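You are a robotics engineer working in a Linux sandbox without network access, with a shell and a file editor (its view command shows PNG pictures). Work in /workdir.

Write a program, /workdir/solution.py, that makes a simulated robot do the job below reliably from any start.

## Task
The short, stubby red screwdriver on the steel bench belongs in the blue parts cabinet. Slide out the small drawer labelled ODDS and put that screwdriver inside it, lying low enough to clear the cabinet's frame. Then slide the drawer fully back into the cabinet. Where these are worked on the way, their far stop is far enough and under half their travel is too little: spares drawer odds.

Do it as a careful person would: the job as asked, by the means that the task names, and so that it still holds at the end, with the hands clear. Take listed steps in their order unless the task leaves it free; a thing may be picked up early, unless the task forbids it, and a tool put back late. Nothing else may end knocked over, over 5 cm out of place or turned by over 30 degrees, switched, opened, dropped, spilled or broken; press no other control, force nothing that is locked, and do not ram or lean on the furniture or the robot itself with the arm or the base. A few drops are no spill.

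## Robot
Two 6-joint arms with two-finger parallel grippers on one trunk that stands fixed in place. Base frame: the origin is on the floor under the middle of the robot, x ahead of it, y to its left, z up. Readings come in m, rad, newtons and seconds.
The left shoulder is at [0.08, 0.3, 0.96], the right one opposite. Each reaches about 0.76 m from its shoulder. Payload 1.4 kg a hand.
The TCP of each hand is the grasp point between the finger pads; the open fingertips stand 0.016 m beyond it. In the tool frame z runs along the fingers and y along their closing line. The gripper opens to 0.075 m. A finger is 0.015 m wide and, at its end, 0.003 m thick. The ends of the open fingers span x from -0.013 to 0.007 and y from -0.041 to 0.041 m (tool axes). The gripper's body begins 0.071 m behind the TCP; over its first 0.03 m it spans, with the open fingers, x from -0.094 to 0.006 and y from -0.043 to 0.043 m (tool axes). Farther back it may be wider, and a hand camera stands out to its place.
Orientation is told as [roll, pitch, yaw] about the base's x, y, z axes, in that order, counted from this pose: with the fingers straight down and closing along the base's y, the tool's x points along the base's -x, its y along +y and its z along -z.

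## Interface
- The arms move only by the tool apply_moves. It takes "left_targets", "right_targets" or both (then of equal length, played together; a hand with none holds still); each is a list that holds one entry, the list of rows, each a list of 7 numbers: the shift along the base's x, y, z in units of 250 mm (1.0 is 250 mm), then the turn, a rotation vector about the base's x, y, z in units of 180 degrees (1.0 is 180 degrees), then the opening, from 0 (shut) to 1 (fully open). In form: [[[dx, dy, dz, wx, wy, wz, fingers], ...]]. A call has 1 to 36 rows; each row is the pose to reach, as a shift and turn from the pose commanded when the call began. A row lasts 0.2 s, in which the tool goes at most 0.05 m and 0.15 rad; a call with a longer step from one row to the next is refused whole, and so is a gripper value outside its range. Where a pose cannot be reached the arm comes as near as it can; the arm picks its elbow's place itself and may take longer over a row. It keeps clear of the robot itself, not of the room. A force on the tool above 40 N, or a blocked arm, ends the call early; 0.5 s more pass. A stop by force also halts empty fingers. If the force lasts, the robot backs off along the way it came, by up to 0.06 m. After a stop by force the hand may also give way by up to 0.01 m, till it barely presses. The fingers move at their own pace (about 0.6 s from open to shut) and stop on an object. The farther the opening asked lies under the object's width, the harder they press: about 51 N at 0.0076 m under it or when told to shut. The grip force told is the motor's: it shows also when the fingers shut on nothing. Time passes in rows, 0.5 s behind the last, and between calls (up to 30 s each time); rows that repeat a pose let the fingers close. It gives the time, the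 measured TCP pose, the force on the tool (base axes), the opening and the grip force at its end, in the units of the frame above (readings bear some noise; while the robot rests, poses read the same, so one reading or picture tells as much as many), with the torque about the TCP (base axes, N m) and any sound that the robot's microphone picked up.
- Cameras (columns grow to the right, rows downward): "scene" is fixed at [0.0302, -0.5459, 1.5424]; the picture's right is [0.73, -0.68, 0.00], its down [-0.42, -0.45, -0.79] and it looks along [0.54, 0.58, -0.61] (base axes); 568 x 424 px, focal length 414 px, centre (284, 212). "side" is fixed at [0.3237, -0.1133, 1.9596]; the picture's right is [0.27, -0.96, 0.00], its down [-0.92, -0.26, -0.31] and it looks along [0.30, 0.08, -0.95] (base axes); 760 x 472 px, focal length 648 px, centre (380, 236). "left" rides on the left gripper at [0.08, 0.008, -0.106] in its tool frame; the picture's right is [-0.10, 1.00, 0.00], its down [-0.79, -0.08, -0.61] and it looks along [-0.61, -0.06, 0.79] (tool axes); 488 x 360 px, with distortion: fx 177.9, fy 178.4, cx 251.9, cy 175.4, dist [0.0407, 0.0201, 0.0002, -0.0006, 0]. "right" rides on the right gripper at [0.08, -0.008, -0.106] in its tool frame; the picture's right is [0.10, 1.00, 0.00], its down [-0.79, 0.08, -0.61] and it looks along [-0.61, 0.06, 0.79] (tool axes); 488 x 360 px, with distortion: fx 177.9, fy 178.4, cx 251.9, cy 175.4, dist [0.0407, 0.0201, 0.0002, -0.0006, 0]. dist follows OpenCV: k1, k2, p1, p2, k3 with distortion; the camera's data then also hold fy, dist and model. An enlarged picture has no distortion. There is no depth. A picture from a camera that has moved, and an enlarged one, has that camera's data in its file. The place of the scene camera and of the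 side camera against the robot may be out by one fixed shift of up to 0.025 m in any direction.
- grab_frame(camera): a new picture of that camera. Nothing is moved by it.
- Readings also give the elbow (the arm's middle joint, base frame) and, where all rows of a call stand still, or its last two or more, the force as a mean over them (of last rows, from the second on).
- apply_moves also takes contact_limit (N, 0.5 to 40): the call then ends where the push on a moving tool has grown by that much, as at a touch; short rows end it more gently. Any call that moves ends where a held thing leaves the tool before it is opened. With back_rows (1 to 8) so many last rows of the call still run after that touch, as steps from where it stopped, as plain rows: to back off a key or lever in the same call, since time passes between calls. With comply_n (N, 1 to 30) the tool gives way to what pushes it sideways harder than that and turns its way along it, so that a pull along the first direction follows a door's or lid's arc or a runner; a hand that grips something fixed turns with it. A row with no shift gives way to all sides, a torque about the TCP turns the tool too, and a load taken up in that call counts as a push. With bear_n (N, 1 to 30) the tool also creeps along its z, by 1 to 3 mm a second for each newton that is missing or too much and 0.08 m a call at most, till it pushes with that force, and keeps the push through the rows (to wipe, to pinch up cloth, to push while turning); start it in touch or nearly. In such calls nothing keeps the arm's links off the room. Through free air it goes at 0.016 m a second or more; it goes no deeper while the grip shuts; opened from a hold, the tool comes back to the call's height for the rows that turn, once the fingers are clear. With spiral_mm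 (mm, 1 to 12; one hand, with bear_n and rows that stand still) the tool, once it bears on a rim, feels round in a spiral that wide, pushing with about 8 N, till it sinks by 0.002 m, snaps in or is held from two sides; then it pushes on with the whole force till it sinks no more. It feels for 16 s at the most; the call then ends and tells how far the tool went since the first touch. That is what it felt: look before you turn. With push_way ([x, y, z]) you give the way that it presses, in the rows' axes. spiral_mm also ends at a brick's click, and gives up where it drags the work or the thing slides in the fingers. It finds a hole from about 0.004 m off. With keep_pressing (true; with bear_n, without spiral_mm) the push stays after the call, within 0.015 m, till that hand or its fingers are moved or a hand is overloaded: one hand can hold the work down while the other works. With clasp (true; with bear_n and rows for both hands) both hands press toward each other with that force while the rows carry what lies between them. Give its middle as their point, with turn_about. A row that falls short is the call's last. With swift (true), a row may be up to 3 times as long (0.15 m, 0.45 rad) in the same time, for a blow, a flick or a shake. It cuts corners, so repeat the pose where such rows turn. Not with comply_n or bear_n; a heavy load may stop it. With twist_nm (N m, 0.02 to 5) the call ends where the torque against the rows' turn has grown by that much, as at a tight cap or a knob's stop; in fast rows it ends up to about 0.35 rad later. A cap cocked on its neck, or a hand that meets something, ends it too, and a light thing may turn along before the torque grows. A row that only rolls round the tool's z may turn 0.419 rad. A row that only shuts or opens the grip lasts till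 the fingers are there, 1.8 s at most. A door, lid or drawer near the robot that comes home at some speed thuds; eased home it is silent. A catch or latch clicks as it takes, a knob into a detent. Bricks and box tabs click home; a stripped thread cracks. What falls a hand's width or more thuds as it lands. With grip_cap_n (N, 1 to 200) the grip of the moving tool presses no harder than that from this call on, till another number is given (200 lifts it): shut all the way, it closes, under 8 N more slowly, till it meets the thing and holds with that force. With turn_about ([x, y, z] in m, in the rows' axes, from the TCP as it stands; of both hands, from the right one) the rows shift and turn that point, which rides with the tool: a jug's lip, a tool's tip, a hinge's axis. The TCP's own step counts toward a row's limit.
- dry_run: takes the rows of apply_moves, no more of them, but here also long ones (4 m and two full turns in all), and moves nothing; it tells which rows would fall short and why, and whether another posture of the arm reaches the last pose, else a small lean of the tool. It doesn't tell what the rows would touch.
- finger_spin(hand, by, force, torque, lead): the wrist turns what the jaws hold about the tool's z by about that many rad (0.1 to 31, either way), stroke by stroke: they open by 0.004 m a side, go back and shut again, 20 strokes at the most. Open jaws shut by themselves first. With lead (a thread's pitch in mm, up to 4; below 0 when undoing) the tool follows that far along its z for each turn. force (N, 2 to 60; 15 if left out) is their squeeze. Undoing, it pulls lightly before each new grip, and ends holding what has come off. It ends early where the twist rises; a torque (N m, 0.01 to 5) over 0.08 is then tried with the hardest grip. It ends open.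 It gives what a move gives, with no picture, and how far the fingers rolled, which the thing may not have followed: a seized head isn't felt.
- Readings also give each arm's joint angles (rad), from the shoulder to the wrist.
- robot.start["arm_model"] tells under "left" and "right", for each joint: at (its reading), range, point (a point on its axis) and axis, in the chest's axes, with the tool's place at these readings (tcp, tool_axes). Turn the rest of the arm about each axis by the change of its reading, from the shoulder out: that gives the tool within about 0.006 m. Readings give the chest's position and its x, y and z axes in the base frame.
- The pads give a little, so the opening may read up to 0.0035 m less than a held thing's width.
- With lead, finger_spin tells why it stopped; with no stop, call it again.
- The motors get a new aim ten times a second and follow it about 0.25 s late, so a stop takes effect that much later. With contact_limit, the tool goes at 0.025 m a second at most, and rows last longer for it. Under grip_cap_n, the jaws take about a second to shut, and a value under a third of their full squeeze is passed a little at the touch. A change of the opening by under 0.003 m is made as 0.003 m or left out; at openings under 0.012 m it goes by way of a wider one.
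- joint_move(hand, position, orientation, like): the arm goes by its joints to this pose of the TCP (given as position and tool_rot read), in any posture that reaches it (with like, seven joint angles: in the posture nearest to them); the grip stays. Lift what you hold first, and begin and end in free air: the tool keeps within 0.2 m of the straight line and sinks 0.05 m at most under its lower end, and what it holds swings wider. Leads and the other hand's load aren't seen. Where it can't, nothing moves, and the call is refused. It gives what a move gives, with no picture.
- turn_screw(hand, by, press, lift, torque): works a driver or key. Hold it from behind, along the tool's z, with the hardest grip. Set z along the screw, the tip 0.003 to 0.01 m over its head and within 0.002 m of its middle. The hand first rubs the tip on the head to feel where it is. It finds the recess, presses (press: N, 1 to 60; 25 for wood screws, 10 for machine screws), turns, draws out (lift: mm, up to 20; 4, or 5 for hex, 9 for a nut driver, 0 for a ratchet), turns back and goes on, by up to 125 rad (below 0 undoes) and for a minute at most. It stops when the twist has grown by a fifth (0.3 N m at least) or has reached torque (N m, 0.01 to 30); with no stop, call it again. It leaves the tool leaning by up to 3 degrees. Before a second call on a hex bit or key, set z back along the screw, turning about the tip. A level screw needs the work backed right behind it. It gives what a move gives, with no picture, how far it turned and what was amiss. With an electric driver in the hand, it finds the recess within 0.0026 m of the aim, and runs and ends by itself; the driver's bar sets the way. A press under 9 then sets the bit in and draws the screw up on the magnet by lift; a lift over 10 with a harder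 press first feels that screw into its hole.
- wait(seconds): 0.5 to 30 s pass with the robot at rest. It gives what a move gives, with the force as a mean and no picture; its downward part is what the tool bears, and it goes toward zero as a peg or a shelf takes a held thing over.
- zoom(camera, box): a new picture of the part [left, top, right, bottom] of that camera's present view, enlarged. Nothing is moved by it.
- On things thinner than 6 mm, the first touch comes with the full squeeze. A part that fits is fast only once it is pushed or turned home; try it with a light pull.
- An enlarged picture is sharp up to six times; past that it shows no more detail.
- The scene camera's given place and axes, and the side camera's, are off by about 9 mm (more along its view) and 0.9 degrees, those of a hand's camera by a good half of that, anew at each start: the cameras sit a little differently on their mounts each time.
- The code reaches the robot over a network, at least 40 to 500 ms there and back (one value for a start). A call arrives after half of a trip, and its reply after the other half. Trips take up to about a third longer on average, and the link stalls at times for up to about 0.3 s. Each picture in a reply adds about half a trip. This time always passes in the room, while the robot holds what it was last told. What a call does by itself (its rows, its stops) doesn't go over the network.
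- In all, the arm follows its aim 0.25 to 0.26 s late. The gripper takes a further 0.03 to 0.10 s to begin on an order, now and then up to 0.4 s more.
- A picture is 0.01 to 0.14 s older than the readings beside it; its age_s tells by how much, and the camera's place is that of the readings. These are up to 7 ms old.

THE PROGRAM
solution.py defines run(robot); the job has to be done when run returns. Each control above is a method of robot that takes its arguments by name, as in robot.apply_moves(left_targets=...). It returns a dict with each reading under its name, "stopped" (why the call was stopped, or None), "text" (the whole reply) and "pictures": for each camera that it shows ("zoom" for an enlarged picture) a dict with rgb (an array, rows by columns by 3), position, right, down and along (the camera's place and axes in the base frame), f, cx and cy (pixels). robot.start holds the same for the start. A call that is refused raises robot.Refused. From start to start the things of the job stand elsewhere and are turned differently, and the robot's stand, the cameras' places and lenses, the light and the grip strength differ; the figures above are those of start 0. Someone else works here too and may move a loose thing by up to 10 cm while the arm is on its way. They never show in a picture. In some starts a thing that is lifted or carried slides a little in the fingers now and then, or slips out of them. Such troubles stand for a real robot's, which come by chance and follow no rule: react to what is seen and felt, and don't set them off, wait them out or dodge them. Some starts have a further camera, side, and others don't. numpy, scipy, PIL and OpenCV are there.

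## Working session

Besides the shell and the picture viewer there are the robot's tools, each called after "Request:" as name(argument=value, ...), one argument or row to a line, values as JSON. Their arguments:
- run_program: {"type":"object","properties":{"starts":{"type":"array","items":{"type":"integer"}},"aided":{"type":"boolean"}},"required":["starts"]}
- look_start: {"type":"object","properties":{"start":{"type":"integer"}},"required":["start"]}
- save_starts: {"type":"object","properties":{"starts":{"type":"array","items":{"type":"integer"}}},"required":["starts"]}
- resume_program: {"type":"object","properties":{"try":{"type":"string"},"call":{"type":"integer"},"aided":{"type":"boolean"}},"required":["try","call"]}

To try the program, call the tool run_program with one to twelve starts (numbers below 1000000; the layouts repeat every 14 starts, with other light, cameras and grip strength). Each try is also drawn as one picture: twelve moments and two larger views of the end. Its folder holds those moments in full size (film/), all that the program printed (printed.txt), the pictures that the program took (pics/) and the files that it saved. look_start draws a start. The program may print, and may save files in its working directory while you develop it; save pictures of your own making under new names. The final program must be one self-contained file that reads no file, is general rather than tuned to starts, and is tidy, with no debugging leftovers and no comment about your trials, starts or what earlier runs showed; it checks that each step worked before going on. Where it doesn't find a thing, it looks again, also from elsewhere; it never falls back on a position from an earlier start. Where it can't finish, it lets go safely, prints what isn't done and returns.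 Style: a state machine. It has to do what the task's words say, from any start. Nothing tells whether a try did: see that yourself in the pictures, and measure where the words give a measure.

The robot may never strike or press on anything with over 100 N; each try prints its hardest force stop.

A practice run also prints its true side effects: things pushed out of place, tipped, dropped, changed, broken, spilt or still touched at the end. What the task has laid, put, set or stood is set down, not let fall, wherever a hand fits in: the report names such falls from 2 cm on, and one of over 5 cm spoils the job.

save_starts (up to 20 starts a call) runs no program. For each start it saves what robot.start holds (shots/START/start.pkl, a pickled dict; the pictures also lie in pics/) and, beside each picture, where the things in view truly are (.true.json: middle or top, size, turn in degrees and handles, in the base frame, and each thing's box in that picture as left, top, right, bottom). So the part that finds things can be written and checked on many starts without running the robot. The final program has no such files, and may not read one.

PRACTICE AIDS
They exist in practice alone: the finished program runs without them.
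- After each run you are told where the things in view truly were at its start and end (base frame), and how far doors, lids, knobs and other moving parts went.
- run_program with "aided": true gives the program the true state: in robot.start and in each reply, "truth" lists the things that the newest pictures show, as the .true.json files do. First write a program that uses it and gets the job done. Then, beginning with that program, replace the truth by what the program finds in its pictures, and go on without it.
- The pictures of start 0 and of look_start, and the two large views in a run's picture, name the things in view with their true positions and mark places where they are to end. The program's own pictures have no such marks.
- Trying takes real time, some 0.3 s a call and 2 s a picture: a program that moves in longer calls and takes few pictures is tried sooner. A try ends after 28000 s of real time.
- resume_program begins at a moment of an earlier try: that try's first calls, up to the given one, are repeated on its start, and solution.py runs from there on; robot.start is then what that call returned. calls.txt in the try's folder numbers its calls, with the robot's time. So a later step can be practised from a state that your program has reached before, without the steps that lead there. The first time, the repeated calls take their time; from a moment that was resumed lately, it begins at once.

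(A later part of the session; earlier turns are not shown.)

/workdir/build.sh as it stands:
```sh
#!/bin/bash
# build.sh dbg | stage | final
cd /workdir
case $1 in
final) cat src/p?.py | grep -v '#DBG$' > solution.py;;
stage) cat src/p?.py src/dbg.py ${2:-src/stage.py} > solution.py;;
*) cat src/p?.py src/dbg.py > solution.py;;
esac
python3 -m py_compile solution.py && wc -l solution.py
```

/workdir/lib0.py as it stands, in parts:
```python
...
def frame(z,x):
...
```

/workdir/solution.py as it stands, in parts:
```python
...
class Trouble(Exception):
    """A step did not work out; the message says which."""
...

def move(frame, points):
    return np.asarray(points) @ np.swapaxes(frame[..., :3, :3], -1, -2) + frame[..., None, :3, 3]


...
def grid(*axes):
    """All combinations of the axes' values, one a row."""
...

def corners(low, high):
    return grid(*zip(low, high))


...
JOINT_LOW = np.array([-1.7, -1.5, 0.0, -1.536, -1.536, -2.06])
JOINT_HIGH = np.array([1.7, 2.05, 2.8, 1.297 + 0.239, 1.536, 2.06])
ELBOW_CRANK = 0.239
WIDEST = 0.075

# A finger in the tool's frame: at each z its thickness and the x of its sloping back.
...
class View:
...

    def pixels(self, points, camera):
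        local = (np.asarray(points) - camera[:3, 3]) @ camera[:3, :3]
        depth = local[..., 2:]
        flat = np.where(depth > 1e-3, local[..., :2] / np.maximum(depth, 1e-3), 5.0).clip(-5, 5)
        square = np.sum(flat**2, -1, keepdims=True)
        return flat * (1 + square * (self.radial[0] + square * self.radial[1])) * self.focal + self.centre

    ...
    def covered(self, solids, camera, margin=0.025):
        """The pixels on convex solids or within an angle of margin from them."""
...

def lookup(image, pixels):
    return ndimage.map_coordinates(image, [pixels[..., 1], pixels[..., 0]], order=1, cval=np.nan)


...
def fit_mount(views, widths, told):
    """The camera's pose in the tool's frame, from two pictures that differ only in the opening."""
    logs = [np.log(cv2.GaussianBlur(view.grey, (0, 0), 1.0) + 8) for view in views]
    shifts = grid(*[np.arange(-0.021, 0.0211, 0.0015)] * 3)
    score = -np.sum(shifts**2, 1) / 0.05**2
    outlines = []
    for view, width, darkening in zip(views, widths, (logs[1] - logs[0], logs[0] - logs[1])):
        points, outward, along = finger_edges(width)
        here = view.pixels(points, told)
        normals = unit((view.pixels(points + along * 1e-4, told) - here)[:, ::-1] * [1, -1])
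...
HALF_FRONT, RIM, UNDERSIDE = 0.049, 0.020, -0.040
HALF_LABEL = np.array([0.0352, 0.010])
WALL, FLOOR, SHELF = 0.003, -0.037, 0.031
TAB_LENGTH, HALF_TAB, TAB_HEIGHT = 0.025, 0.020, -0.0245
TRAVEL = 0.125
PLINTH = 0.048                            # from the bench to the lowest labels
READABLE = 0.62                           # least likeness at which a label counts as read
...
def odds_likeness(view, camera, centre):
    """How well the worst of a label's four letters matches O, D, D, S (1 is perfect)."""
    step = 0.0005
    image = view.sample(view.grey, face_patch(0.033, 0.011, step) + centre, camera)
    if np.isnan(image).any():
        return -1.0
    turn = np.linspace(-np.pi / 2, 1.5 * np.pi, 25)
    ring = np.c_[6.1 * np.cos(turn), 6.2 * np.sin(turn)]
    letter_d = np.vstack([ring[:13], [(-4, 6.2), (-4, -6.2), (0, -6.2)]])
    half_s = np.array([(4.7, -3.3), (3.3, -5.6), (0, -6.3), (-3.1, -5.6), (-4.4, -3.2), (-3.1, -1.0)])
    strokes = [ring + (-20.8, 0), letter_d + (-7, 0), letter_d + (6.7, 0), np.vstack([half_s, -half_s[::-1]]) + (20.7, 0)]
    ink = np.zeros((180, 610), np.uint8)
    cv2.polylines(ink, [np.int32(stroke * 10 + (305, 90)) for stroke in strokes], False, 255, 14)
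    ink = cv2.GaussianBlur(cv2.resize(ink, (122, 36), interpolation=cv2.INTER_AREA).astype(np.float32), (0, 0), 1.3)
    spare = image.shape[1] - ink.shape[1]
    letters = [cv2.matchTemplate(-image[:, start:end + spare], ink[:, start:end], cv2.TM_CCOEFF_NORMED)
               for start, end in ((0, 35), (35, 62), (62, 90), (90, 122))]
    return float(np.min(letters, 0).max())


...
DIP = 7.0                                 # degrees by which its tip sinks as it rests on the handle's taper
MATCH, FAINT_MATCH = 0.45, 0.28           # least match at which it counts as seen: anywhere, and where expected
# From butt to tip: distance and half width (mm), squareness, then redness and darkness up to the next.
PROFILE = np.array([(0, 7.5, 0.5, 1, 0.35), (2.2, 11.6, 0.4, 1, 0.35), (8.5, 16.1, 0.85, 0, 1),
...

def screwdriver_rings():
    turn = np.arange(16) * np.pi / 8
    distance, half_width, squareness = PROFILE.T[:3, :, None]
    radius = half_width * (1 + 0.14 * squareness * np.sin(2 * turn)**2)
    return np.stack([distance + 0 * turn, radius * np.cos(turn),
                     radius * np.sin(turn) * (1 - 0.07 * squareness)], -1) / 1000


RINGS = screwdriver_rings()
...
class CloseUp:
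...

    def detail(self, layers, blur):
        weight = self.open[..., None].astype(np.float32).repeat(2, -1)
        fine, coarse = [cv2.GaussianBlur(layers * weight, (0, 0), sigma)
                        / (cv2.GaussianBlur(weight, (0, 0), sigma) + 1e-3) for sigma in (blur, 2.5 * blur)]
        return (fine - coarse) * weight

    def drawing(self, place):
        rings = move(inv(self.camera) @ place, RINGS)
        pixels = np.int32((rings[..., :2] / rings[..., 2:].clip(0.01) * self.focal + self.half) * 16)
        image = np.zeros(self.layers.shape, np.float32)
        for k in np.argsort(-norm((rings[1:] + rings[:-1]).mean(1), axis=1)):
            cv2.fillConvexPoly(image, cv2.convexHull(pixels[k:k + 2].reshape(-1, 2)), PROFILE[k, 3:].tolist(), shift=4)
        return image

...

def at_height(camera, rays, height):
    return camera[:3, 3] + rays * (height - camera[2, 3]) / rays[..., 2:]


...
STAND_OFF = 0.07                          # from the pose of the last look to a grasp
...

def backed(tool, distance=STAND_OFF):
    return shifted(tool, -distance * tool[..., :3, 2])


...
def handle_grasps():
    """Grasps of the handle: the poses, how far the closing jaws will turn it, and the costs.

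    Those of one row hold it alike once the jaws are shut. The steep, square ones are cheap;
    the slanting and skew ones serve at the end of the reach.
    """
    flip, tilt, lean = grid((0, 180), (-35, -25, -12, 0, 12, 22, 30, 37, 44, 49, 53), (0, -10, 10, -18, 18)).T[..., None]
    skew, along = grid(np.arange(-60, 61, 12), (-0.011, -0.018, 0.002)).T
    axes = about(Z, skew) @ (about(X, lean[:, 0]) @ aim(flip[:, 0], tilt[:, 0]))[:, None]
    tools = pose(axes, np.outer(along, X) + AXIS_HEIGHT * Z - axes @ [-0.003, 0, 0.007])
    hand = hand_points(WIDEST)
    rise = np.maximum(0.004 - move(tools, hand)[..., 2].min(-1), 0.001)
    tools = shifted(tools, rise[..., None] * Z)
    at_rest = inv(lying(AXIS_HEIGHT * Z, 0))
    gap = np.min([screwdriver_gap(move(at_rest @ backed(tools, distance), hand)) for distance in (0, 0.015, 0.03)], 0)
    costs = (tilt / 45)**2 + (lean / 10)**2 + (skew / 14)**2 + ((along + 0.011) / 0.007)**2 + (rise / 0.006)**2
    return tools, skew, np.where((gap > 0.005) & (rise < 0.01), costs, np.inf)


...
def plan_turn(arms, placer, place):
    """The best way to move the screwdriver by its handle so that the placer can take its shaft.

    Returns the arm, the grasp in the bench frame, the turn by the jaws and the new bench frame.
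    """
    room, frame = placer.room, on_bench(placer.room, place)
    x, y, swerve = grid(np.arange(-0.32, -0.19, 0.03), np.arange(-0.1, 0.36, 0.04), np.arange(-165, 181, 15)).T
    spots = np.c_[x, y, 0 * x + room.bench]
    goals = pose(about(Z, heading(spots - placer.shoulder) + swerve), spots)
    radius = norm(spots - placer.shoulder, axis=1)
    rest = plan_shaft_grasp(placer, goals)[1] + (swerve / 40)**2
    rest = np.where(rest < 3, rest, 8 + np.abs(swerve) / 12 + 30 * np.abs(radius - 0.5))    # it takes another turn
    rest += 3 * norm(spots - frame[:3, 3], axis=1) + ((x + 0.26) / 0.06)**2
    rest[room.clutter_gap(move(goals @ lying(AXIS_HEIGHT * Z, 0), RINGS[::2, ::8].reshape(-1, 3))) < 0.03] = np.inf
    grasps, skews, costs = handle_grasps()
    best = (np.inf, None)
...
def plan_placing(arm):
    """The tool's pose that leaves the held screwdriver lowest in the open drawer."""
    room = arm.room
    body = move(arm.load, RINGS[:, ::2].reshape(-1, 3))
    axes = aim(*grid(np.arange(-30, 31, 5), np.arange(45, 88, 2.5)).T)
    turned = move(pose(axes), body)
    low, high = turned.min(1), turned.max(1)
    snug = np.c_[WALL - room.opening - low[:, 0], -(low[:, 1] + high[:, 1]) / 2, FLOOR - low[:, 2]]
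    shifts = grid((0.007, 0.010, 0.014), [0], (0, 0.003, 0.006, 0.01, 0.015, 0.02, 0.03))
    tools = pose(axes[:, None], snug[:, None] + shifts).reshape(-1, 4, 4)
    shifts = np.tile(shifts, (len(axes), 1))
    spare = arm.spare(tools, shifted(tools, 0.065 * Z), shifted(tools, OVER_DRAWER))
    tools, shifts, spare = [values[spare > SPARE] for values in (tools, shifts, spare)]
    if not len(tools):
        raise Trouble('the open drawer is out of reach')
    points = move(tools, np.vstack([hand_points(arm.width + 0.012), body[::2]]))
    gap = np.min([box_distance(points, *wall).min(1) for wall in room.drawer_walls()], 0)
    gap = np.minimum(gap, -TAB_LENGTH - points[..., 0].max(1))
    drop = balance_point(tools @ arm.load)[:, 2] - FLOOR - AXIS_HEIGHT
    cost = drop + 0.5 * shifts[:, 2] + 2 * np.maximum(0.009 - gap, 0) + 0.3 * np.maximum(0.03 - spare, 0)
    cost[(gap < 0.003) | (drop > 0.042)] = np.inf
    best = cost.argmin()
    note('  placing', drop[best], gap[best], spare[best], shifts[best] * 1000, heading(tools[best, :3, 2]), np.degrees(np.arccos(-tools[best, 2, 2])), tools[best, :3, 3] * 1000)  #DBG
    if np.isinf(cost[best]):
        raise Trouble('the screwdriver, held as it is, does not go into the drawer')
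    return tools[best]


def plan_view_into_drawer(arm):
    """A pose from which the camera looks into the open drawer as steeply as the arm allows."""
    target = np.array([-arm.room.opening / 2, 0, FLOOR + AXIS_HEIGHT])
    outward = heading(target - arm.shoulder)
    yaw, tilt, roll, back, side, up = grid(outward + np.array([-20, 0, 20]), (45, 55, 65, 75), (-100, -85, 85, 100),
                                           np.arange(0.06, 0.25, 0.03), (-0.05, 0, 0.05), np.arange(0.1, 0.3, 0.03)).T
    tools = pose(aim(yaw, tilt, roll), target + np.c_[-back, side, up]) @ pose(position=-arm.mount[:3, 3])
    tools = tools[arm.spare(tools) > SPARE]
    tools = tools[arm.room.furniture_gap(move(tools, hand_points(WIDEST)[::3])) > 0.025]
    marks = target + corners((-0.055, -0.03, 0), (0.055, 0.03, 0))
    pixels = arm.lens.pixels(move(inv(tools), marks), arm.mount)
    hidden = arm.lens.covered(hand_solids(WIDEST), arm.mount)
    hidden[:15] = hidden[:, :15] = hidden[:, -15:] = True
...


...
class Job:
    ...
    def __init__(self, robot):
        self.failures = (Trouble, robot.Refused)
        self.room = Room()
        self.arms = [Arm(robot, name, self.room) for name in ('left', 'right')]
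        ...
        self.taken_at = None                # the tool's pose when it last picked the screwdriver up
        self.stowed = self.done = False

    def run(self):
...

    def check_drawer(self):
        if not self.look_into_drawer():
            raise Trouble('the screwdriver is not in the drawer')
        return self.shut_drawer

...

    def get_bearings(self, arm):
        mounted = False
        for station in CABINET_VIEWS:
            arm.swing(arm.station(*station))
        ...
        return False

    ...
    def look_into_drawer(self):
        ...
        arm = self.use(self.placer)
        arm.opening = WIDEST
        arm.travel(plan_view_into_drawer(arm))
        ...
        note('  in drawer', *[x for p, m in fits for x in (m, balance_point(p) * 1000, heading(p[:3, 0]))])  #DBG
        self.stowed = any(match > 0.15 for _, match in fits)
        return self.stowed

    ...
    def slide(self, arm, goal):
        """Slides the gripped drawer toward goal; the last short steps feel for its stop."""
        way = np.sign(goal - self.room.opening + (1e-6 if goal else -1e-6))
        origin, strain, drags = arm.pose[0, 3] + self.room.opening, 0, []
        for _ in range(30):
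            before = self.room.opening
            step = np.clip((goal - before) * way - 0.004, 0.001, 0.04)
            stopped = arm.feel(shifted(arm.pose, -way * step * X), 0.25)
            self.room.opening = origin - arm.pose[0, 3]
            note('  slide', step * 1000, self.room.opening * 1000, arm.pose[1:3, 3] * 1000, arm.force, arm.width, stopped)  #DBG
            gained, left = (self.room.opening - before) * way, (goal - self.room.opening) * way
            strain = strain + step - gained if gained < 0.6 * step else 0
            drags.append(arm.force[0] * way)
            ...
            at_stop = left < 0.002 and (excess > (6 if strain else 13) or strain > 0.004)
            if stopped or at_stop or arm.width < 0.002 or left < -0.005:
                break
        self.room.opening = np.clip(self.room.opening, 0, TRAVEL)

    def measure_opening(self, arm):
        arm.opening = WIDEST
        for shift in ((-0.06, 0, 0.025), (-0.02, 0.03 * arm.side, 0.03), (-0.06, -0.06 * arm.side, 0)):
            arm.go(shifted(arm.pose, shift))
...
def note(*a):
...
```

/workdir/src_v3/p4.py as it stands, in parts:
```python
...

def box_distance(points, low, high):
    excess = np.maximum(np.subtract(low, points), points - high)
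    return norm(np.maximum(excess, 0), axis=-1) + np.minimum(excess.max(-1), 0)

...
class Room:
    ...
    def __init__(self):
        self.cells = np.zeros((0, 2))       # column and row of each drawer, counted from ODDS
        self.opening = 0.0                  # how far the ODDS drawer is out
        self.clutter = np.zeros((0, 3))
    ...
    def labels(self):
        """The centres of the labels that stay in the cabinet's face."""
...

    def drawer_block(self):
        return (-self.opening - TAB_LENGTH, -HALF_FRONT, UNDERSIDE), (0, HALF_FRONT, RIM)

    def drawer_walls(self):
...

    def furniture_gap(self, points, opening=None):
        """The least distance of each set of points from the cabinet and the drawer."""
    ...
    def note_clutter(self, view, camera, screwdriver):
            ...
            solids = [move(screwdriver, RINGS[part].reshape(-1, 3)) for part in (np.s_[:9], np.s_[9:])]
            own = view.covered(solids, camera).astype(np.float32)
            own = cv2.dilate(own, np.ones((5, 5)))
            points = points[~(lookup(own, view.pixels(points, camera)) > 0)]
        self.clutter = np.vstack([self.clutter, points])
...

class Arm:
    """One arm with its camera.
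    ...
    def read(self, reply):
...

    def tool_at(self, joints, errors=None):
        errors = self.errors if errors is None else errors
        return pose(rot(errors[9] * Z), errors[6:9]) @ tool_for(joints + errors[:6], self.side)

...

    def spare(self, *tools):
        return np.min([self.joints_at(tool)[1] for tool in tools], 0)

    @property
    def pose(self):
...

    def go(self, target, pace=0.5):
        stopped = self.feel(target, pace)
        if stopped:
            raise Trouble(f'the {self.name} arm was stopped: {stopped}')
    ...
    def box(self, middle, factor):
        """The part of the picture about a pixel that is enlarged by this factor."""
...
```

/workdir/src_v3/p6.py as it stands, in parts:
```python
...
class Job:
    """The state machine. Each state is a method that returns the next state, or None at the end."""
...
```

View /workdir/v/a.png

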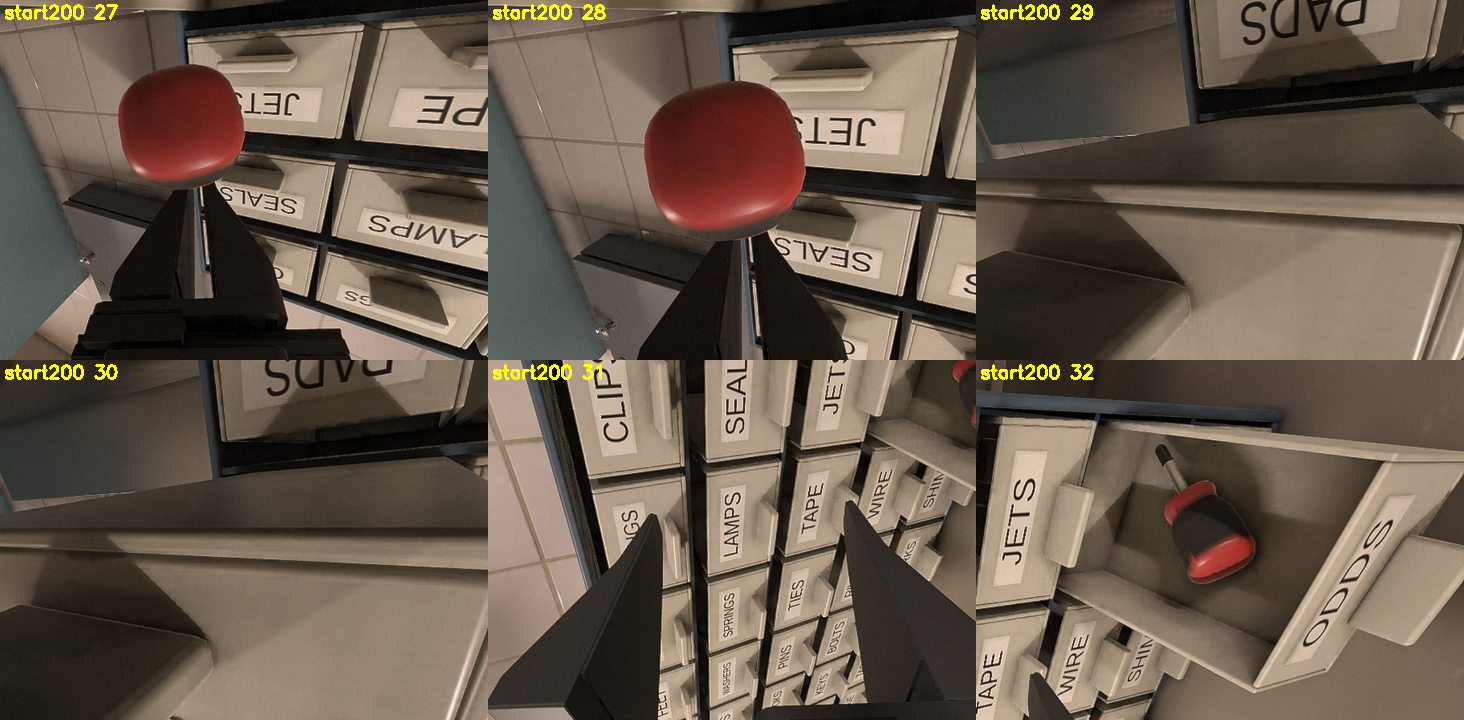

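```bash
cd /workdir && for r in 200 207 211 204; do echo $r; grep -h -E "  slide|== (open|shut)" runs/011_start$r/log.txt | cut -c1-90; done; cat dev.py
```

```text
200
== open_drawer
  slide 40.0 36.338 [ -2.5 -24.1] [ 7.2 -3.5 -0.6] 0.006 None
  slide 40.0 74.787 [ -3.  -24.9] [ 7.7 -5.2  0.4] 0.006 None
  slide 40.0 114.98 [ -2.7 -25.2] [ 8.3 -4.5 -0.2] 0.006 None
  slide 6.02 120.756 [ -2.8 -25.4] [ 8.  -5.1  0. ] 0.006 None
  slide 1.0 121.948 [ -3.3 -25.3] [ 8.4 -5.4  0.4] 0.006 None
  slide 1.0 122.647 [ -3.4 -25.4] [ 7.9 -4.7  0.2] 0.006 None
  slide 1.0 122.647 [ -3.4 -25.4] [ 8.2 -4.2 -0.6] 0.006 None
  slide 1.0 124.04 [ -2.9 -25.2] [ 8.5 -5.7 -0.3] 0.006 None
  slide 1.0 125.649 [ -3.9 -25.3] [ 7.6 -4.1 -1.6] 0.006 None
  slide 1.0 126.341 [ -3.6 -25.3] [10.4 -5.  -1.3] 0.006 None
  slide 1.0 126.545 [ -3.9 -25.2] [11.6 -6.  -1. ] 0.006 None
  slide 1.0 126.846 [ -4.1 -25.2] [13.3 -7.5 -1.6] 0.006 None
  slide 1.0 126.846 [ -4.1 -25.2] [14.  -7.5  0.2] 0.006 None
== shut_drawer
  slide 40.0 86.077 [ -0.6 -24.7] [-12.3   6.1   3.3] 0.006 None
  slide 40.0 45.376 [ -0.1 -23.9] [-9.1  4.4  0.6] 0.006 None
  slide 40.0 4.544 [  0.1 -23. ] [-10.4   4.2  -0.5] 0.006 None
  slide 1.0 3.048 [  0.  -23.4] [-10.5   4.4   1.2] 0.006 None
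  slide 1.0 1.651 [  0.  -23.3] [-10.8   4.3   0.9] 0.006 None
  slide 1.0 1.552 [  0.  -23.3] [-9.5  3.4  0. ] 0.006 None
  slide 1.0 0.553 [  0.1 -23.4] [-6.8  2.5  0.6] 0.006 None
  slide 1.0 -0.342 [ -0.2 -23.4] [-12.9   4.5   0.7] 0.006 None
  slide 1.0 -0.559 [ -0.2 -23.6] [-16.4   7.4   0.5] 0.006 None
  slide 1.0 -0.958 [ -0.3 -23.9] [-24.1  10.3   0.9] 0.006 None
207
== open_drawer
  slide 40.0 35.634 [  1.  -24.5] [10.   3.5 -0.1] 0.006 None
  slide 40.0 75.093 [  1.2 -24.8] [9.7 2.7 0.6] 0.006 None
  slide 40.0 113.542 [  0.9 -25.1] [11.   4.9 -0.7] 0.006 None
  slide 7.458 121.945 [  1.3 -25.2] [ 8.4  3.1 -0.2] 0.006 None
  slide 1.0 122.955 [  1.2 -25.3] [8.7 2.9 0.1] 0.006 None
  slide 1.0 124.257 [  1.4 -25.2] [7.9 3.  0.3] 0.006 None
  slide 1.0 124.656 [  1.1 -25.2] [7.8 2.4 0.1] 0.006 None
  slide 1.0 124.954 [  1.1 -24.9] [10.8  3.9  0.5] 0.006 None
  slide 1.0 125.257 [  1.6 -25. ] [13.6  2.7 -0.2] 0.006 None
  slide 1.0 125.859 [  1.7 -25. ] [16.4  4.  -0.3] 0.006 None
  slide 1.0 125.96 [  2.1 -24.9] [18.2  5.5  0.5] 0.006 None
== shut_drawer
  slide 40.0 85.782 [ -0.4 -23.9] [-10.1  -2.5   1.6] 0.006 None
  slide 40.0 44.623 [ -0.4 -23.5] [-10.2  -1.9   1.7] 0.006 None
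  slide 40.0 4.176 [ -0.2 -23. ] [-12.1  -2.3   1.6] 0.006 None
  slide 1.0 3.166 [ -0.  -23.2] [-14.1  -3.4   1.6] 0.006 None
  slide 1.0 1.851 [ -0.  -22.9] [-12.4  -2.2   0.8] 0.006 None
  slide 1.0 1.75 [ -0.  -22.9] [-11.1  -2.2   0.9] 0.006 None
  slide 1.0 0.536 [ -0.1 -22.9] [-13.7  -3.3   0.7] 0.006 None
  slide 1.0 -0.779 [  0.1 -23. ] [-11.6  -1.7   1.2] 0.006 None
  slide 1.0 -1.082 [  0.1 -22.9] [-10.9  -1.4   0.2] 0.006 None
  slide 1.0 -1.291 [  0.  -23.4] [-24.2  -4.7   1.5] 0.006 None
211
== open_drawer
  slide 40.0 35.672 [ -1.3 -24. ] [ 7.5 -4.5  0.3] 0.006 None
  slide 40.0 75.802 [ -1.6 -24.6] [ 4.5 -2.8  2.1] 0.006 None
  slide 40.0 115.896 [ -1.6 -25.1] [ 7.8 -4.4  0.1] 0.006 None
  slide 5.104 120.906 [ -2.  -25.1] [ 5.8 -3.5  1. ] 0.006 None
  slide 1.0 121.6 [ -1.2 -25.3] [ 7.  -4.   0.1] 0.006 None
  slide 1.0 123.001 [ -1.5 -25.2] [ 5.6 -3.6  0. ] 0.006 None
  slide 1.0 124.098 [ -1.2 -25.3] [ 6.1 -4.   0. ] 0.006 None
  slide 1.0 125.427 [ -1.4 -25.1] [ 5.7 -4.1 -0.7] 0.006 None
  slide 1.0 125.827 [ -1.7 -25.2] [ 6.5 -4.3  0.2] 0.006 None
  slide 1.0 126.219 [ -1.6 -25.2] [ 9.1 -4.8  0.5] 0.006 None
  slide 1.0 126.424 [ -1.9 -25.1] [ 9.  -4.6  0.1] 0.006 None
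  slide 1.0 126.525 [ -1.9 -25. ] [11.5 -5.5  0.3] 0.006 None
  slide 1.0 126.525 [ -1.9 -24.9] [13.2 -7.6 -0.2] 0.006 None
== shut_drawer
  slide 40.0 86.652 [ -1.  -24.1] [-10.8   6.5   3.2] 0.006 None
  slide 40.0 44.938 [ -0.5 -23. ] [-7.5  2.9  1.3] 0.006 None
  slide 40.0 5.402 [ -0.8 -22.8] [-10.2   4.    2.4] 0.006 None
  slide 1.402 3.01 [ -0.6 -22.6] [-8.9  3.9  1.3] 0.006 None
  slide 1.0 2.911 [ -0.6 -22.5] [-9.7  4.   1.1] 0.006 None
  slide 1.0 1.414 [ -0.6 -22.6] [-7.9  2.6  0.9] 0.006 None
  slide 1.0 0.614 [ -0.5 -22.9] [-9.4  3.2  1.2] 0.006 None
  slide 1.0 -0.38 [ -0.6 -22.5] [-13.2   5.5   1.3] 0.006 None
  slide 1.0 -0.582 [ -0.6 -22.8] [-21.9   9.    0.8] 0.006 None
204
== open_drawer
  slide 40.0 34.792 [ -0.2 -24.6] [11.2  2.5  0.3] 0.006 None
  slide 40.0 74.065 [ -0.8 -25.3] [ 7.6  1.9 -0.3] 0.006 None
  slide 40.0 113.772 [ -0.2 -25.4] [7.1 2.3 0.6] 0.006 None
  slide 7.228 120.711 [ -0.1 -25.5] [6.2 1.9 0.4] 0.006 None
  slide 1.0 121.29 [ -0.1 -25.4] [7.4 2.4 0.3] 0.006 None
  slide 1.0 122.391 [  0.  -25.4] [7.3 1.8 0.9] 0.006 None
  slide 1.0 123.371 [ -0.2 -25.4] [ 7.4  2.1 -0.6] 0.006 None
  slide 1.0 125.105 [  0.2 -25.4] [7.3 2.7 0.1] 0.006 None
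  slide 1.0 125.605 [  0.3 -25.3] [9.  3.4 0. ] 0.006 None
  slide 1.0 125.704 [  0.4 -25.3] [9.8 3.  0.3] 0.006 None
  slide 1.0 125.901 [  0.7 -25.2] [14.6  3.8 -0.4] 0.006 None
== shut_drawer
  slide 40.0 85.721 [  0.4 -23.8] [-7.7 -1.2  1.3] 0.006 None
  slide 40.0 45.387 [  0.6 -23.5] [-8.2 -2.   1.7] 0.006 None
  slide 40.0 5.282 [  1. -23.] [-9.7 -1.7 -0.1] 0.006 None
  slide 1.282 3.571 [  1. -23.] [-9.8 -1.2  1.2] 0.006 None
  slide 1.0 2.566 [  1.1 -23.1] [-9.8 -1.1  1.1] 0.006 None
  slide 1.0 1.66 [  1.2 -23.1] [-10.1  -2.3   0.8] 0.006 None
  slide 1.0 0.049 [  0.9 -23. ] [-11.1  -1.7   0.1] 0.006 None
  slide 1.0 -0.857 [  1. -23.] [-8.5 -1.2  1.1] 0.006 None
  slide 1.0 -1.235 [  1.  -23.2] [-16.3  -2.9   0.4] 0.006 None
import os,glob,pickle
_d=os.path.dirname(os.path.abspath(__file__))
for _f in sorted(glob.glob(_d+'/src/p?.py'))+[_d+'/src/dbg.py']:
    exec(compile(open(_f).read(),_f,'exec'))
from mont import mont
def kept(run):
    d=pickle.load(open(f'{_d}/runs/{run}/data.pkl','rb'))
    for k in d['kept']:
        v=View.__new__(View); v.__dict__.update(k['view']); v.rgb=v.rgb.astype(np.float32); v.grey=cv2.cvtColor(v.rgb,cv2.COLOR_RGB2GRAY); k['view']=v
    return d
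def bgr(v): return np.nan_to_num(v.rgb)[...,::-1].astype(np.uint8).copy()
```

```bash
cd /workdir
python3 - <<'E'
import re
def sub(f, old, new, n=1):
    s=open(f).read(); assert s.count(old)>=1, (f, old); 
    if n==1: assert s.count(old)==1, (f, old, s.count(old))
    open(f,'w').write(s.replace(old,new))
p=lambda k:f'src/p{k}.py'
# p1
sub(p(1),"1.297 + 0.239","1.536")
sub(p(1),"def move(frame, points):\n",'def move(frame, points):\n    """The points, given in the frame, as seen from outside it."""\n')
sub(p(1),"def corners(low, high):\n",'def corners(low, high):\n    """The corners of a box."""\n')
sub(p(1),"ELBOW_CRANK = 0.239\nWIDEST = 0.075\n","ELBOW_CRANK = 0.239                       # angle between the forearm and the wrist's zero\nWIDEST = 0.075                            # opening of the jaws\n")
# p2
sub(p(2),"""    strokes = [ring + (-20.8, 0), letter_d + (-7, 0), letter_d + (6.7, 0), np.vstack([half_s, -half_s[::-1]]) + (20.7, 0)]
""","""    letter_s = np.vstack([half_s, -half_s[::-1]])
    strokes = [ring + (-20.8, 0), letter_d + (-7, 0), letter_d + (6.7, 0), letter_s + (20.7, 0)]
""")
sub(p(2),"    def pixels(self, points, camera):\n",'    def pixels(self, points, camera):\n        """Where the points show if the camera has this pose."""\n')
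sub(p(2),"def lookup(image, pixels):\n",'def lookup(image, pixels):\n    """The image\'s values at these pixels; NaN outside it."""\n')
sub(p(2),"two pictures that differ only in the opening.\"\"\"","two pictures that differ only in the opening; or None.\"\"\"")
sub(p(2),"TRAVEL = 0.125\n","TRAVEL = 0.125                            # from shut to the far stop\n")
sub(p(2),"WALL, FLOOR, SHELF = 0.003, -0.037, 0.031\n","WALL, FLOOR, SHELF = 0.003, -0.037, 0.031  # a wall's thickness; the z of the floor and of the frame above\n")
# p3
sub(p(3),"def screwdriver_rings():\n",'def screwdriver_rings():\n    """Its surface as rings of points, from butt to tip."""\n')
sub(p(3),"    def detail(self, layers, blur):\n",'    def detail(self, layers, blur):\n        """The layers with only what is about as fine as blur, where the picture is not hidden."""\n')
sub(p(3),"    def drawing(self, place):\n",'    def drawing(self, place):\n        """The redness and darkness that a screwdriver at this pose would show."""\n')
sub(p(3),"def at_height(camera, rays, height):\n",'def at_height(camera, rays, height):\n    """Where rays from the camera come down to this height."""\n')
sub(p(3),"MATCH, FAINT_MATCH = 0.45, 0.28           # least match at which it counts as seen: anywhere, and where expected\n",
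 "# The least match at which it counts as seen: anywhere, where it is expected, and as a red thing in the drawer.\nMATCH, FAINT_MATCH, GLIMPSE = 0.45, 0.28, 0.15\n")
# p4
s=open(p(4)).read(); i=s.index('class Arm:')
s=s[:i]+s[i:].replace('self.opening','self.jaws'); open(p(4),'w').write(s)
sub(p(4),"        self.jaws = WIDEST\n","        self.jaws = WIDEST                  # the opening that is asked of them\n")
sub(p(4),"def box_distance(points, low, high):\n",'def box_distance(points, low, high):\n    """The distance of each point from a box; negative inside it."""\n')
sub(p(4),"    def drawer_block(self):\n",'    def drawer_block(self):\n        """The box round the part of the drawer that is out."""\n')
sub(p(4),"    def furniture_gap(self",'''    def within_drawer(self, points, tolerance=0.006):
        """Whether the points all lie behind the drawer's front, between its sides and under its rim."""
        reach = -points[:, 0] - self.opening, np.abs(points[:, 1]) - HALF_FRONT, points[:, 2] - RIM
        return np.max(reach) < tolerance

    def furniture_gap(self''')
sub(p(4),"    def tool_at(self, joints, errors=None):\n",'    def tool_at(self, joints, errors=None):\n        """Where the tool truly is at these joint readings."""\n')
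sub(p(4),"    def spare(self, *tools):\n",'    def spare(self, *tools):\n        """The least reach (m) that these poses leave; negative where one is out of reach."""\n')
sub(p(4),"    def go(self, target, pace=0.5):\n",'    def go(self, target, pace=0.5):\n        """Goes straight to target in free air."""\n')
sub(p(4),"""            own = view.covered(solids, camera).astype(np.float32)
            own = cv2.dilate(own, np.ones((5, 5)))
""","""            own = cv2.dilate(view.covered(solids, camera).astype(np.float32), np.ones((5, 5)))
""")
# p5
sub(p(5),"""    flip, tilt, lean = grid((0, 180), (-35, -25, -12, 0, 12, 22, 30, 37, 44, 49, 53), (0, -10, 10, -18, 18)).T[..., None]
""","""    tilts = (-35, -25, -12, 0, 12, 22, 30, 37, 44, 49, 53)
    flip, tilt, lean = grid((0, 180), tilts, (0, -10, 10, -18, 18)).T[..., None]
""")
sub(p(5),"def backed(tool, distance=STAND_OFF):\n",'def backed(tool, distance=STAND_OFF):\n    """The tool drawn back along its fingers."""\n')
sub(p(5),"""    x, y, swerve = grid(np.arange(-0.32, -0.19, 0.03), np.arange(-0.1, 0.36, 0.04), np.arange(-165, 181, 15)).T
""","""    before_cabinet = np.arange(room.labels()[:, 1].min() - 0.1, room.labels()[:, 1].max() + 0.1, 0.04)
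    x, y, swerve = grid(np.arange(-0.32, -0.19, 0.03), before_cabinet, np.arange(-165, 181, 15)).T
""")
sub(p(5),"    Returns the arm, the grasp in the bench frame, the turn by the jaws and the new bench frame.\n","    Returns the arm, the grasp in the bench frame, the turn by the jaws and the new bench frame; or None.\n")
sub(p(5),"""    marks = target + corners(""","""    if not len(tools):
        raise Trouble('no view into the drawer is within reach')
    marks = target + corners(""")
# p6
sub(p(6),"arm.opening","arm.jaws",n=0)
sub(p(6),"        self.failures = (Trouble, robot.Refused)\n","        self.failures = (Trouble, robot.Refused, ValueError)    # the last is a fit with no solution\n")
sub(p(6),"        self.stowed = self.done = False\n","""        self.stowed = False                 # the screwdriver was seen in the drawer,
        self.lies_low = False               # flat on its floor
        self.done = False
""")
sub(p(6),"    def check_drawer(self):\n",'    def check_drawer(self):\n        """Makes sure that the screwdriver is in the drawer, and sees how it lies."""\n')
sub(p(6),"    def get_bearings(self, arm):\n",'    def get_bearings(self, arm):\n        """Looks from one place after another till the arm knows its camera\'s mount and the ODDS drawer."""\n')
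sub(p(6),"    def measure_opening(self, arm):\n",'    def measure_opening(self, arm):\n        """Backs off the drawer and measures how far out it is, from another place if need be."""\n')
sub(p(6),"        self.stowed = any(match > 0.15 for _, match in fits)\n","""        self.stowed = any(match > GLIMPSE for _, match in fits)
        self.lies_low = any(match > FAINT_MATCH and self.room.within_drawer(move(place, RINGS.reshape(-1, 3)))
                            for place, match in fits)
        note('  low', self.lies_low)  #DBG
""")
sub(p(6),'''        """Slides the gripped drawer toward goal; the last short steps feel for its stop."""
        way = np.sign(goal - self.room.opening + (1e-6 if goal else -1e-6))
        origin, strain, drags = arm.pose[0, 3] + self.room.opening, 0, []
        for _ in range(30):
            before = self.room.opening
            step = np.clip((goal - before) * way - 0.004, 0.001, 0.04)
''','''        """Slides the gripped drawer toward goal; the last short steps feel for its stop.

        Unless the screwdriver was seen to lie low, the whole way in is felt for a snag on the frame.
        """
        way = 1 if goal == TRAVEL else -1
        stride = 0.04 if goal == TRAVEL or self.lies_low else 0.004
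        origin, strain, drags = arm.pose[0, 3] + self.room.opening, 0, []
        for _ in range(60):
            before = self.room.opening
            step = np.clip((goal - before) * way - 0.004, 0.001, stride)
''')
sub(p(6),"""            if stopped or at_stop or arm.width < 0.002 or left < -0.005:
""","""            snagged = strain > 0 and excess > 15
            if stopped or at_stop or snagged or arm.width < 0.002 or left < -0.005:
""")
E
grep -n "\.opening" src/p4.py | head -30
./build.sh final; awk 'length>120 {print FNR": "length}' solution.py
python3 - <<'E'
import ast,collections
t=ast.parse(open('/workdir/solution.py').read())
used=collections.Counter()
for n in ast.walk(t):
    if isinstance(n,ast.Name) and isinstance(n.ctx,ast.Load): used[n.id]+=1
    if isinstance(n,ast.Attribute) and isinstance(n.ctx,ast.Load): used[n.attr]+=1
for n in ast.walk(t):
    if isinstance(n,(ast.FunctionDef,ast.ClassDef)) and not used[n.name] and not n.name.startswith('__'): print('unused def',n.name)
    if isinstance(n,ast.Attribute) and isinstance(n.ctx,ast.Store) and not used[n.attr]: print('unused attr',n.attr)
    if isinstance(n,ast.alias) and not used[n.asname or n.name]: print('unused import',n.name)
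for n in t.body:
    if isinstance(n,ast.Assign):
        for m in ast.walk(n):
            if isinstance(m,ast.Name) and isinstance(m.ctx,ast.Store) and not used[m.id]: print('unused const',m.id)
import builtins
glob={m.id for n in t.body if isinstance(n,ast.Assign) for m in ast.walk(n) if isinstance(m,ast.Name) and isinstance(m.ctx,ast.Store)}|{n.name for n in t.body if isinstance(n,(ast.FunctionDef,ast.ClassDef))}|{a.asname or a.name for n in t.body if isinstance(n,(ast.Import,ast.ImportFrom)) for a in n.names}|set(dir(builtins))
def funcs():
    for n in t.body:
        if isinstance(n,ast.FunctionDef): yield n
        if isinstance(n,ast.ClassDef):
            for m in n.body:
                if isinstance(m,ast.FunctionDef): yield m
for f in funcs():
    st={m.id for m in ast.walk(f) if isinstance(m,ast.Name) and isinstance(m.ctx,ast.Store)}|{m.arg for m in ast.walk(f) if isinstance(m,ast.arg)}|{m.name for m in ast.walk(f) if isinstance(m,(ast.FunctionDef,ast.ExceptHandler)) and m is not f and m.name}
    ld={m.id for m in ast.walk(f) if isinstance(m,ast.Name) and isinstance(m.ctx,ast.Load)}
    if st-ld-{'_','self'}: print(f.name,'unused locals',st-ld-{'_','self'})
    if ld-st-glob: print(f.name,'UNDEFINED',ld-st-glob)
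E
```

```text
30:        self.opening = 0.0                  # how far the ODDS drawer is out
43:        return (-self.opening - TAB_LENGTH, -HALF_FRONT, UNDERSIDE), (0, HALF_FRONT, RIM)
47:        front = -self.opening
55:        reach = -points[:, 0] - self.opening, np.abs(points[:, 1]) - HALF_FRONT, points[:, 2] - RIM
288:        solids = [corners(*self.room.drawer_block())] if self.room.opening > 0.01 else []
1499 solution.py
```

```bash
cd /workdir && cat > src/stage2.py <<'E'

_look = Job.look_into_drawer
def _doubtful(self):
    r = _look(self)
    self.lies_low = False
    return r
Job.look_into_drawer = _doubtful
E
./build.sh stage src/stage2.py
```

```text
1561 solution.py
```

Request:
run_program(
  starts=[112,113,114,117],
  aided=true,
)

```text
start 112: the program ran to its end; ended at 267 s after 162 calls; force stops 0; side effects: none; picture: runs/012_start112/film.png
truly, at the start (base frame, m): spares drawer odds middle [0.823, -0.183, 0.984], slid to 0.0 (shut 0.0, open 0.125); stubby screwdriver middle [0.565, 0.058, 0.896], turned 152.0 degrees; spares drawer odds top [0.82, -0.182, 0.966], turned -90.0 degrees; rinse nozzle middle [0.5, -0.22, 0.89], turned 132.0 degrees; cross screwdriver middle [0.526, -0.42, 0.895], turned 20.0 degrees; parts drawer middle [0.488, -0.44, 0.758], slid to 0.0 (shut 0.0, open 0.384); tool drawer middle [0.488, 0.1, 0.758], slid to 0.0 (shut 0.0, open 0.384)
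truly, at the end (base frame, m): spares drawer odds middle [0.823, -0.183, 0.984], slid to -0.0 (shut 0.0, open 0.125); stubby screwdriver middle [0.822, -0.148, 0.981], turned 14.0 degrees; spares drawer odds top [0.82, -0.182, 0.966], turned -90.0 degrees; cross screwdriver middle [0.526, -0.42, 0.895], turned 20.0 degrees; rinse nozzle middle [0.5, -0.22, 0.89], turned 132.0 degrees; parts drawer middle [0.488, -0.44, 0.758], slid to 0.0 (shut 0.0, open 0.384)
truly, parts that move: spares drawer odds slides from 0 (shut) to 125 (open) mm: 0 at the start, 0 to 125 on the way, -0 at the end; parts drawer slides from 0 (shut) to 384 (open) mm: 0 at the start, 0 to 0 on the way, 0 at the end; tool drawer slides from 0 (shut) to 384 (open) mm: 0 at the start, 0 to 0 on the way, 0 at the end; spares drawer washers slides from 0 (shut) to 125 (open) mm: 0 at the start, 0 to 0 on the way, 0 at the end; spares drawer feet slides from 0 (shut) to 125 (open) mm: 0 at the start, 0 to 0 on the way, 0 at the end; spares drawer pins slides from 0 (shut) to 125 (open) mm: 0 at the start, 0 to 0 on the way, 0 at the end; spares drawer nuts slides from 0 (shut) to 125 (open) mm: 0 at the start, 0 to 0 on the way, 0 at the end; spares drawer seals slides from 0 (shut) to 125 (open) mm: 0 at the start, 0 to 0 on the way, 0 at the end
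Done: the screwdriver lies in the ODDS drawer, and the drawer is shut.

start 113: the program ran to its end; ended at 203 s after 157 calls; force stops 0; side effects: none; picture: runs/012_start113/film.png
truly, at the start (base frame, m): spares drawer odds middle [0.823, 0.018, 0.984], slid to 0.0 (shut 0.0, open 0.125); stubby screwdriver middle [0.588, 0.057, 0.896], turned -57.0 degrees; spares drawer odds top [0.82, 0.018, 0.966], turned -90.0 degrees; cross screwdriver middle [0.45, -0.286, 0.895], turned 20.0 degrees; tool drawer middle [0.488, 0.3, 0.758], slid to 0.0 (shut 0.0, open 0.384); parts drawer middle [0.488, -0.24, 0.758], slid to 0.0 (shut 0.0, open 0.384); rinse nozzle middle [0.5, -0.02, 0.89], turned 132.0 degrees; squeegee middle [0.71, -0.396, 0.892], turned -70.0 degrees
truly, at the end (base frame, m): spares drawer odds middle [0.822, 0.018, 0.984], slid to 0.0002 (shut 0.0, open 0.125); stubby screwdriver middle [0.849, 0.014, 0.981], turned -36.0 degrees; spares drawer odds top [0.82, 0.018, 0.966], turned -90.0 degrees; cross screwdriver middle [0.45, -0.286, 0.895], turned 20.0 degrees; tool drawer middle [0.488, 0.3, 0.758], slid to 0.0 (shut 0.0, open 0.384); parts drawer middle [0.488, -0.24, 0.758], slid to 0.0 (shut 0.0, open 0.384); rinse nozzle middle [0.5, -0.02, 0.89], turned 132.0 degrees
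truly, parts that move: spares drawer odds slides from 0 (shut) to 125 (open) mm: 0 at the start, 0 to 125 on the way, 0.2 at the end; tool drawer slides from 0 (shut) to 384 (open) mm: 0 at the start, 0 to 0 on the way, 0 at the end; parts drawer slides from 0 (shut) to 384 (open) mm: 0 at the start, 0 to 0 on the way, 0 at the end; spares drawer lamps slides from 0 (shut) to 125 (open) mm: 0 at the start, 0 to 0 on the way, 0 at the end; spares drawer tape slides from 0 (shut) to 125 (open) mm: 0 at the start, 0 to 0 on the way, 0 at the end; spares drawer springs slides from 0 (shut) to 125 (open) mm: 0 at the start, 0 to 0 on the way, 0 at the end; spares drawer ties slides from 0 (shut) to 125 (open) mm: 0 at the start, 0 to 0 on the way, 0 at the end; spares drawer o-rings slides from 0 (shut) to 125 (open) mm: 0 at the start, 0 to 0 on the way, 0 at the end
Done: the screwdriver lies in the ODDS drawer, and the drawer is shut.

start 114: the program ran to its end; ended at 227 s after 160 calls; force stops 0; side effects: none; picture: runs/012_start114/film.png
truly, at the start (base frame, m): spares drawer odds middle [0.823, 0.018, 0.984], slid to 0.0 (shut 0.0, open 0.125); stubby screwdriver middle [0.559, 0.139, 0.896], turned -68.0 degrees; spares drawer odds top [0.82, 0.018, 0.966], turned -90.0 degrees; cross screwdriver middle [0.52, -0.22, 0.895], turned 20.0 degrees; tool drawer middle [0.488, 0.3, 0.758], slid to 0.0 (shut 0.0, open 0.384); parts drawer middle [0.488, -0.24, 0.758], slid to 0.0 (shut 0.0, open 0.384); rinse nozzle middle [0.5, -0.02, 0.89], turned 132.0 degrees
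truly, at the end (base frame, m): spares drawer odds middle [0.823, 0.018, 0.984], slid to 0.0 (shut 0.0, open 0.125); stubby screwdriver middle [0.847, -0.002, 0.983], turned -17.0 degrees; spares drawer odds top [0.82, 0.018, 0.966], turned -90.0 degrees; cross screwdriver middle [0.52, -0.22, 0.895], turned 20.0 degrees; tool drawer middle [0.488, 0.3, 0.758], slid to 0.0 (shut 0.0, open 0.384); parts drawer middle [0.488, -0.24, 0.758], slid to 0.0 (shut 0.0, open 0.384); rinse nozzle middle [0.5, -0.02, 0.89], turned 132.0 degrees
truly, parts that move: spares drawer odds slides from 0 (shut) to 125 (open) mm: 0 at the start, 0 to 125 on the way, 0 at the end; tool drawer slides from 0 (shut) to 384 (open) mm: 0 at the start, 0 to 0 on the way, 0 at the end; parts drawer slides from 0 (shut) to 384 (open) mm: 0 at the start, 0 to 0 on the way, 0 at the end; spares drawer lamps slides from 0 (shut) to 125 (open) mm: 0 at the start, 0 to 0 on the way, 0 at the end; spares drawer tape slides from 0 (shut) to 125 (open) mm: 0 at the start, 0 to 0 on the way, 0 at the end; spares drawer o-rings slides from 0 (shut) to 125 (open) mm: 0 at the start, 0 to 0 on the way, 0 at the end; spares drawer springs slides from 0 (shut) to 125 (open) mm: 0 at the start, 0 to 0 on the way, 0 at the end; spares drawer ties slides from 0 (shut) to 125 (open) mm: 0 at the start, 0 to 0 on the way, 0 at the end
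Done: the screwdriver lies in the ODDS drawer, and the drawer is shut.

start 117: the program ran to its end; ended at 449 s after 310 calls; force stops 0; side effects: none; picture: runs/012_start117/film.png
truly, at the start (base frame, m): spares drawer odds middle [0.873, -0.133, 0.984], slid to 0.0 (shut 0.0, open 0.125); stubby screwdriver middle [0.479, -0.015, 0.896], turned -99.0 degrees; cross screwdriver middle [0.5, -0.465, 0.895], turned 20.0 degrees; rinse nozzle middle [0.55, -0.17, 0.89], turned 132.0 degrees; parts drawer middle [0.538, -0.39, 0.758], slid to 0.0 (shut 0.0, open 0.384); tool drawer middle [0.538, 0.15, 0.758], slid to 0.0 (shut 0.0, open 0.384)
truly, at the end (base frame, m): spares drawer odds middle [0.873, -0.133, 0.984], slid to 0.0001 (shut 0.0, open 0.125); stubby screwdriver middle [0.903, -0.129, 0.981], turned 36.0 degrees; cross screwdriver middle [0.5, -0.465, 0.895], turned 20.0 degrees; rinse nozzle middle [0.55, -0.17, 0.89], turned 132.0 degrees; parts drawer middle [0.538, -0.39, 0.758], slid to 0.0 (shut 0.0, open 0.384)
truly, parts that move: spares drawer odds slides from 0 (shut) to 125 (open) mm: 0 at the start, 0 to 125 on the way, 0.1 at the end; parts drawer slides from 0 (shut) to 384 (open) mm: 0 at the start, 0 to 0 on the way, 0 at the end; tool drawer slides from 0 (shut) to 384 (open) mm: 0 at the start, 0 to 0 on the way, 0 at the end; spares drawer washers slides from 0 (shut) to 125 (open) mm: 0 at the start, 0 to 0 on the way, 0 at the end; spares drawer springs slides from 0 (shut) to 125 (open) mm: 0 at the start, 0 to 0 on the way, 0 at the end; spares drawer pins slides from 0 (shut) to 125 (open) mm: 0 at the start, 0 to 0 on the way, 0 at the end; spares drawer ties slides from 0 (shut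) to 125 (open) mm: 0 at the start, 0 to 0 on the way, 0 at the end; spares drawer feet slides from 0 (shut) to 125 (open) mm: 0 at the start, 0 to 0 on the way, 0 at the end
put_in: the screwdriver slipped out of the jaws
turn_screwdriver: the jaws did not get the screwdriver as planned
Done: the screwdriver lies in the ODDS drawer, and the drawer is shut.
```

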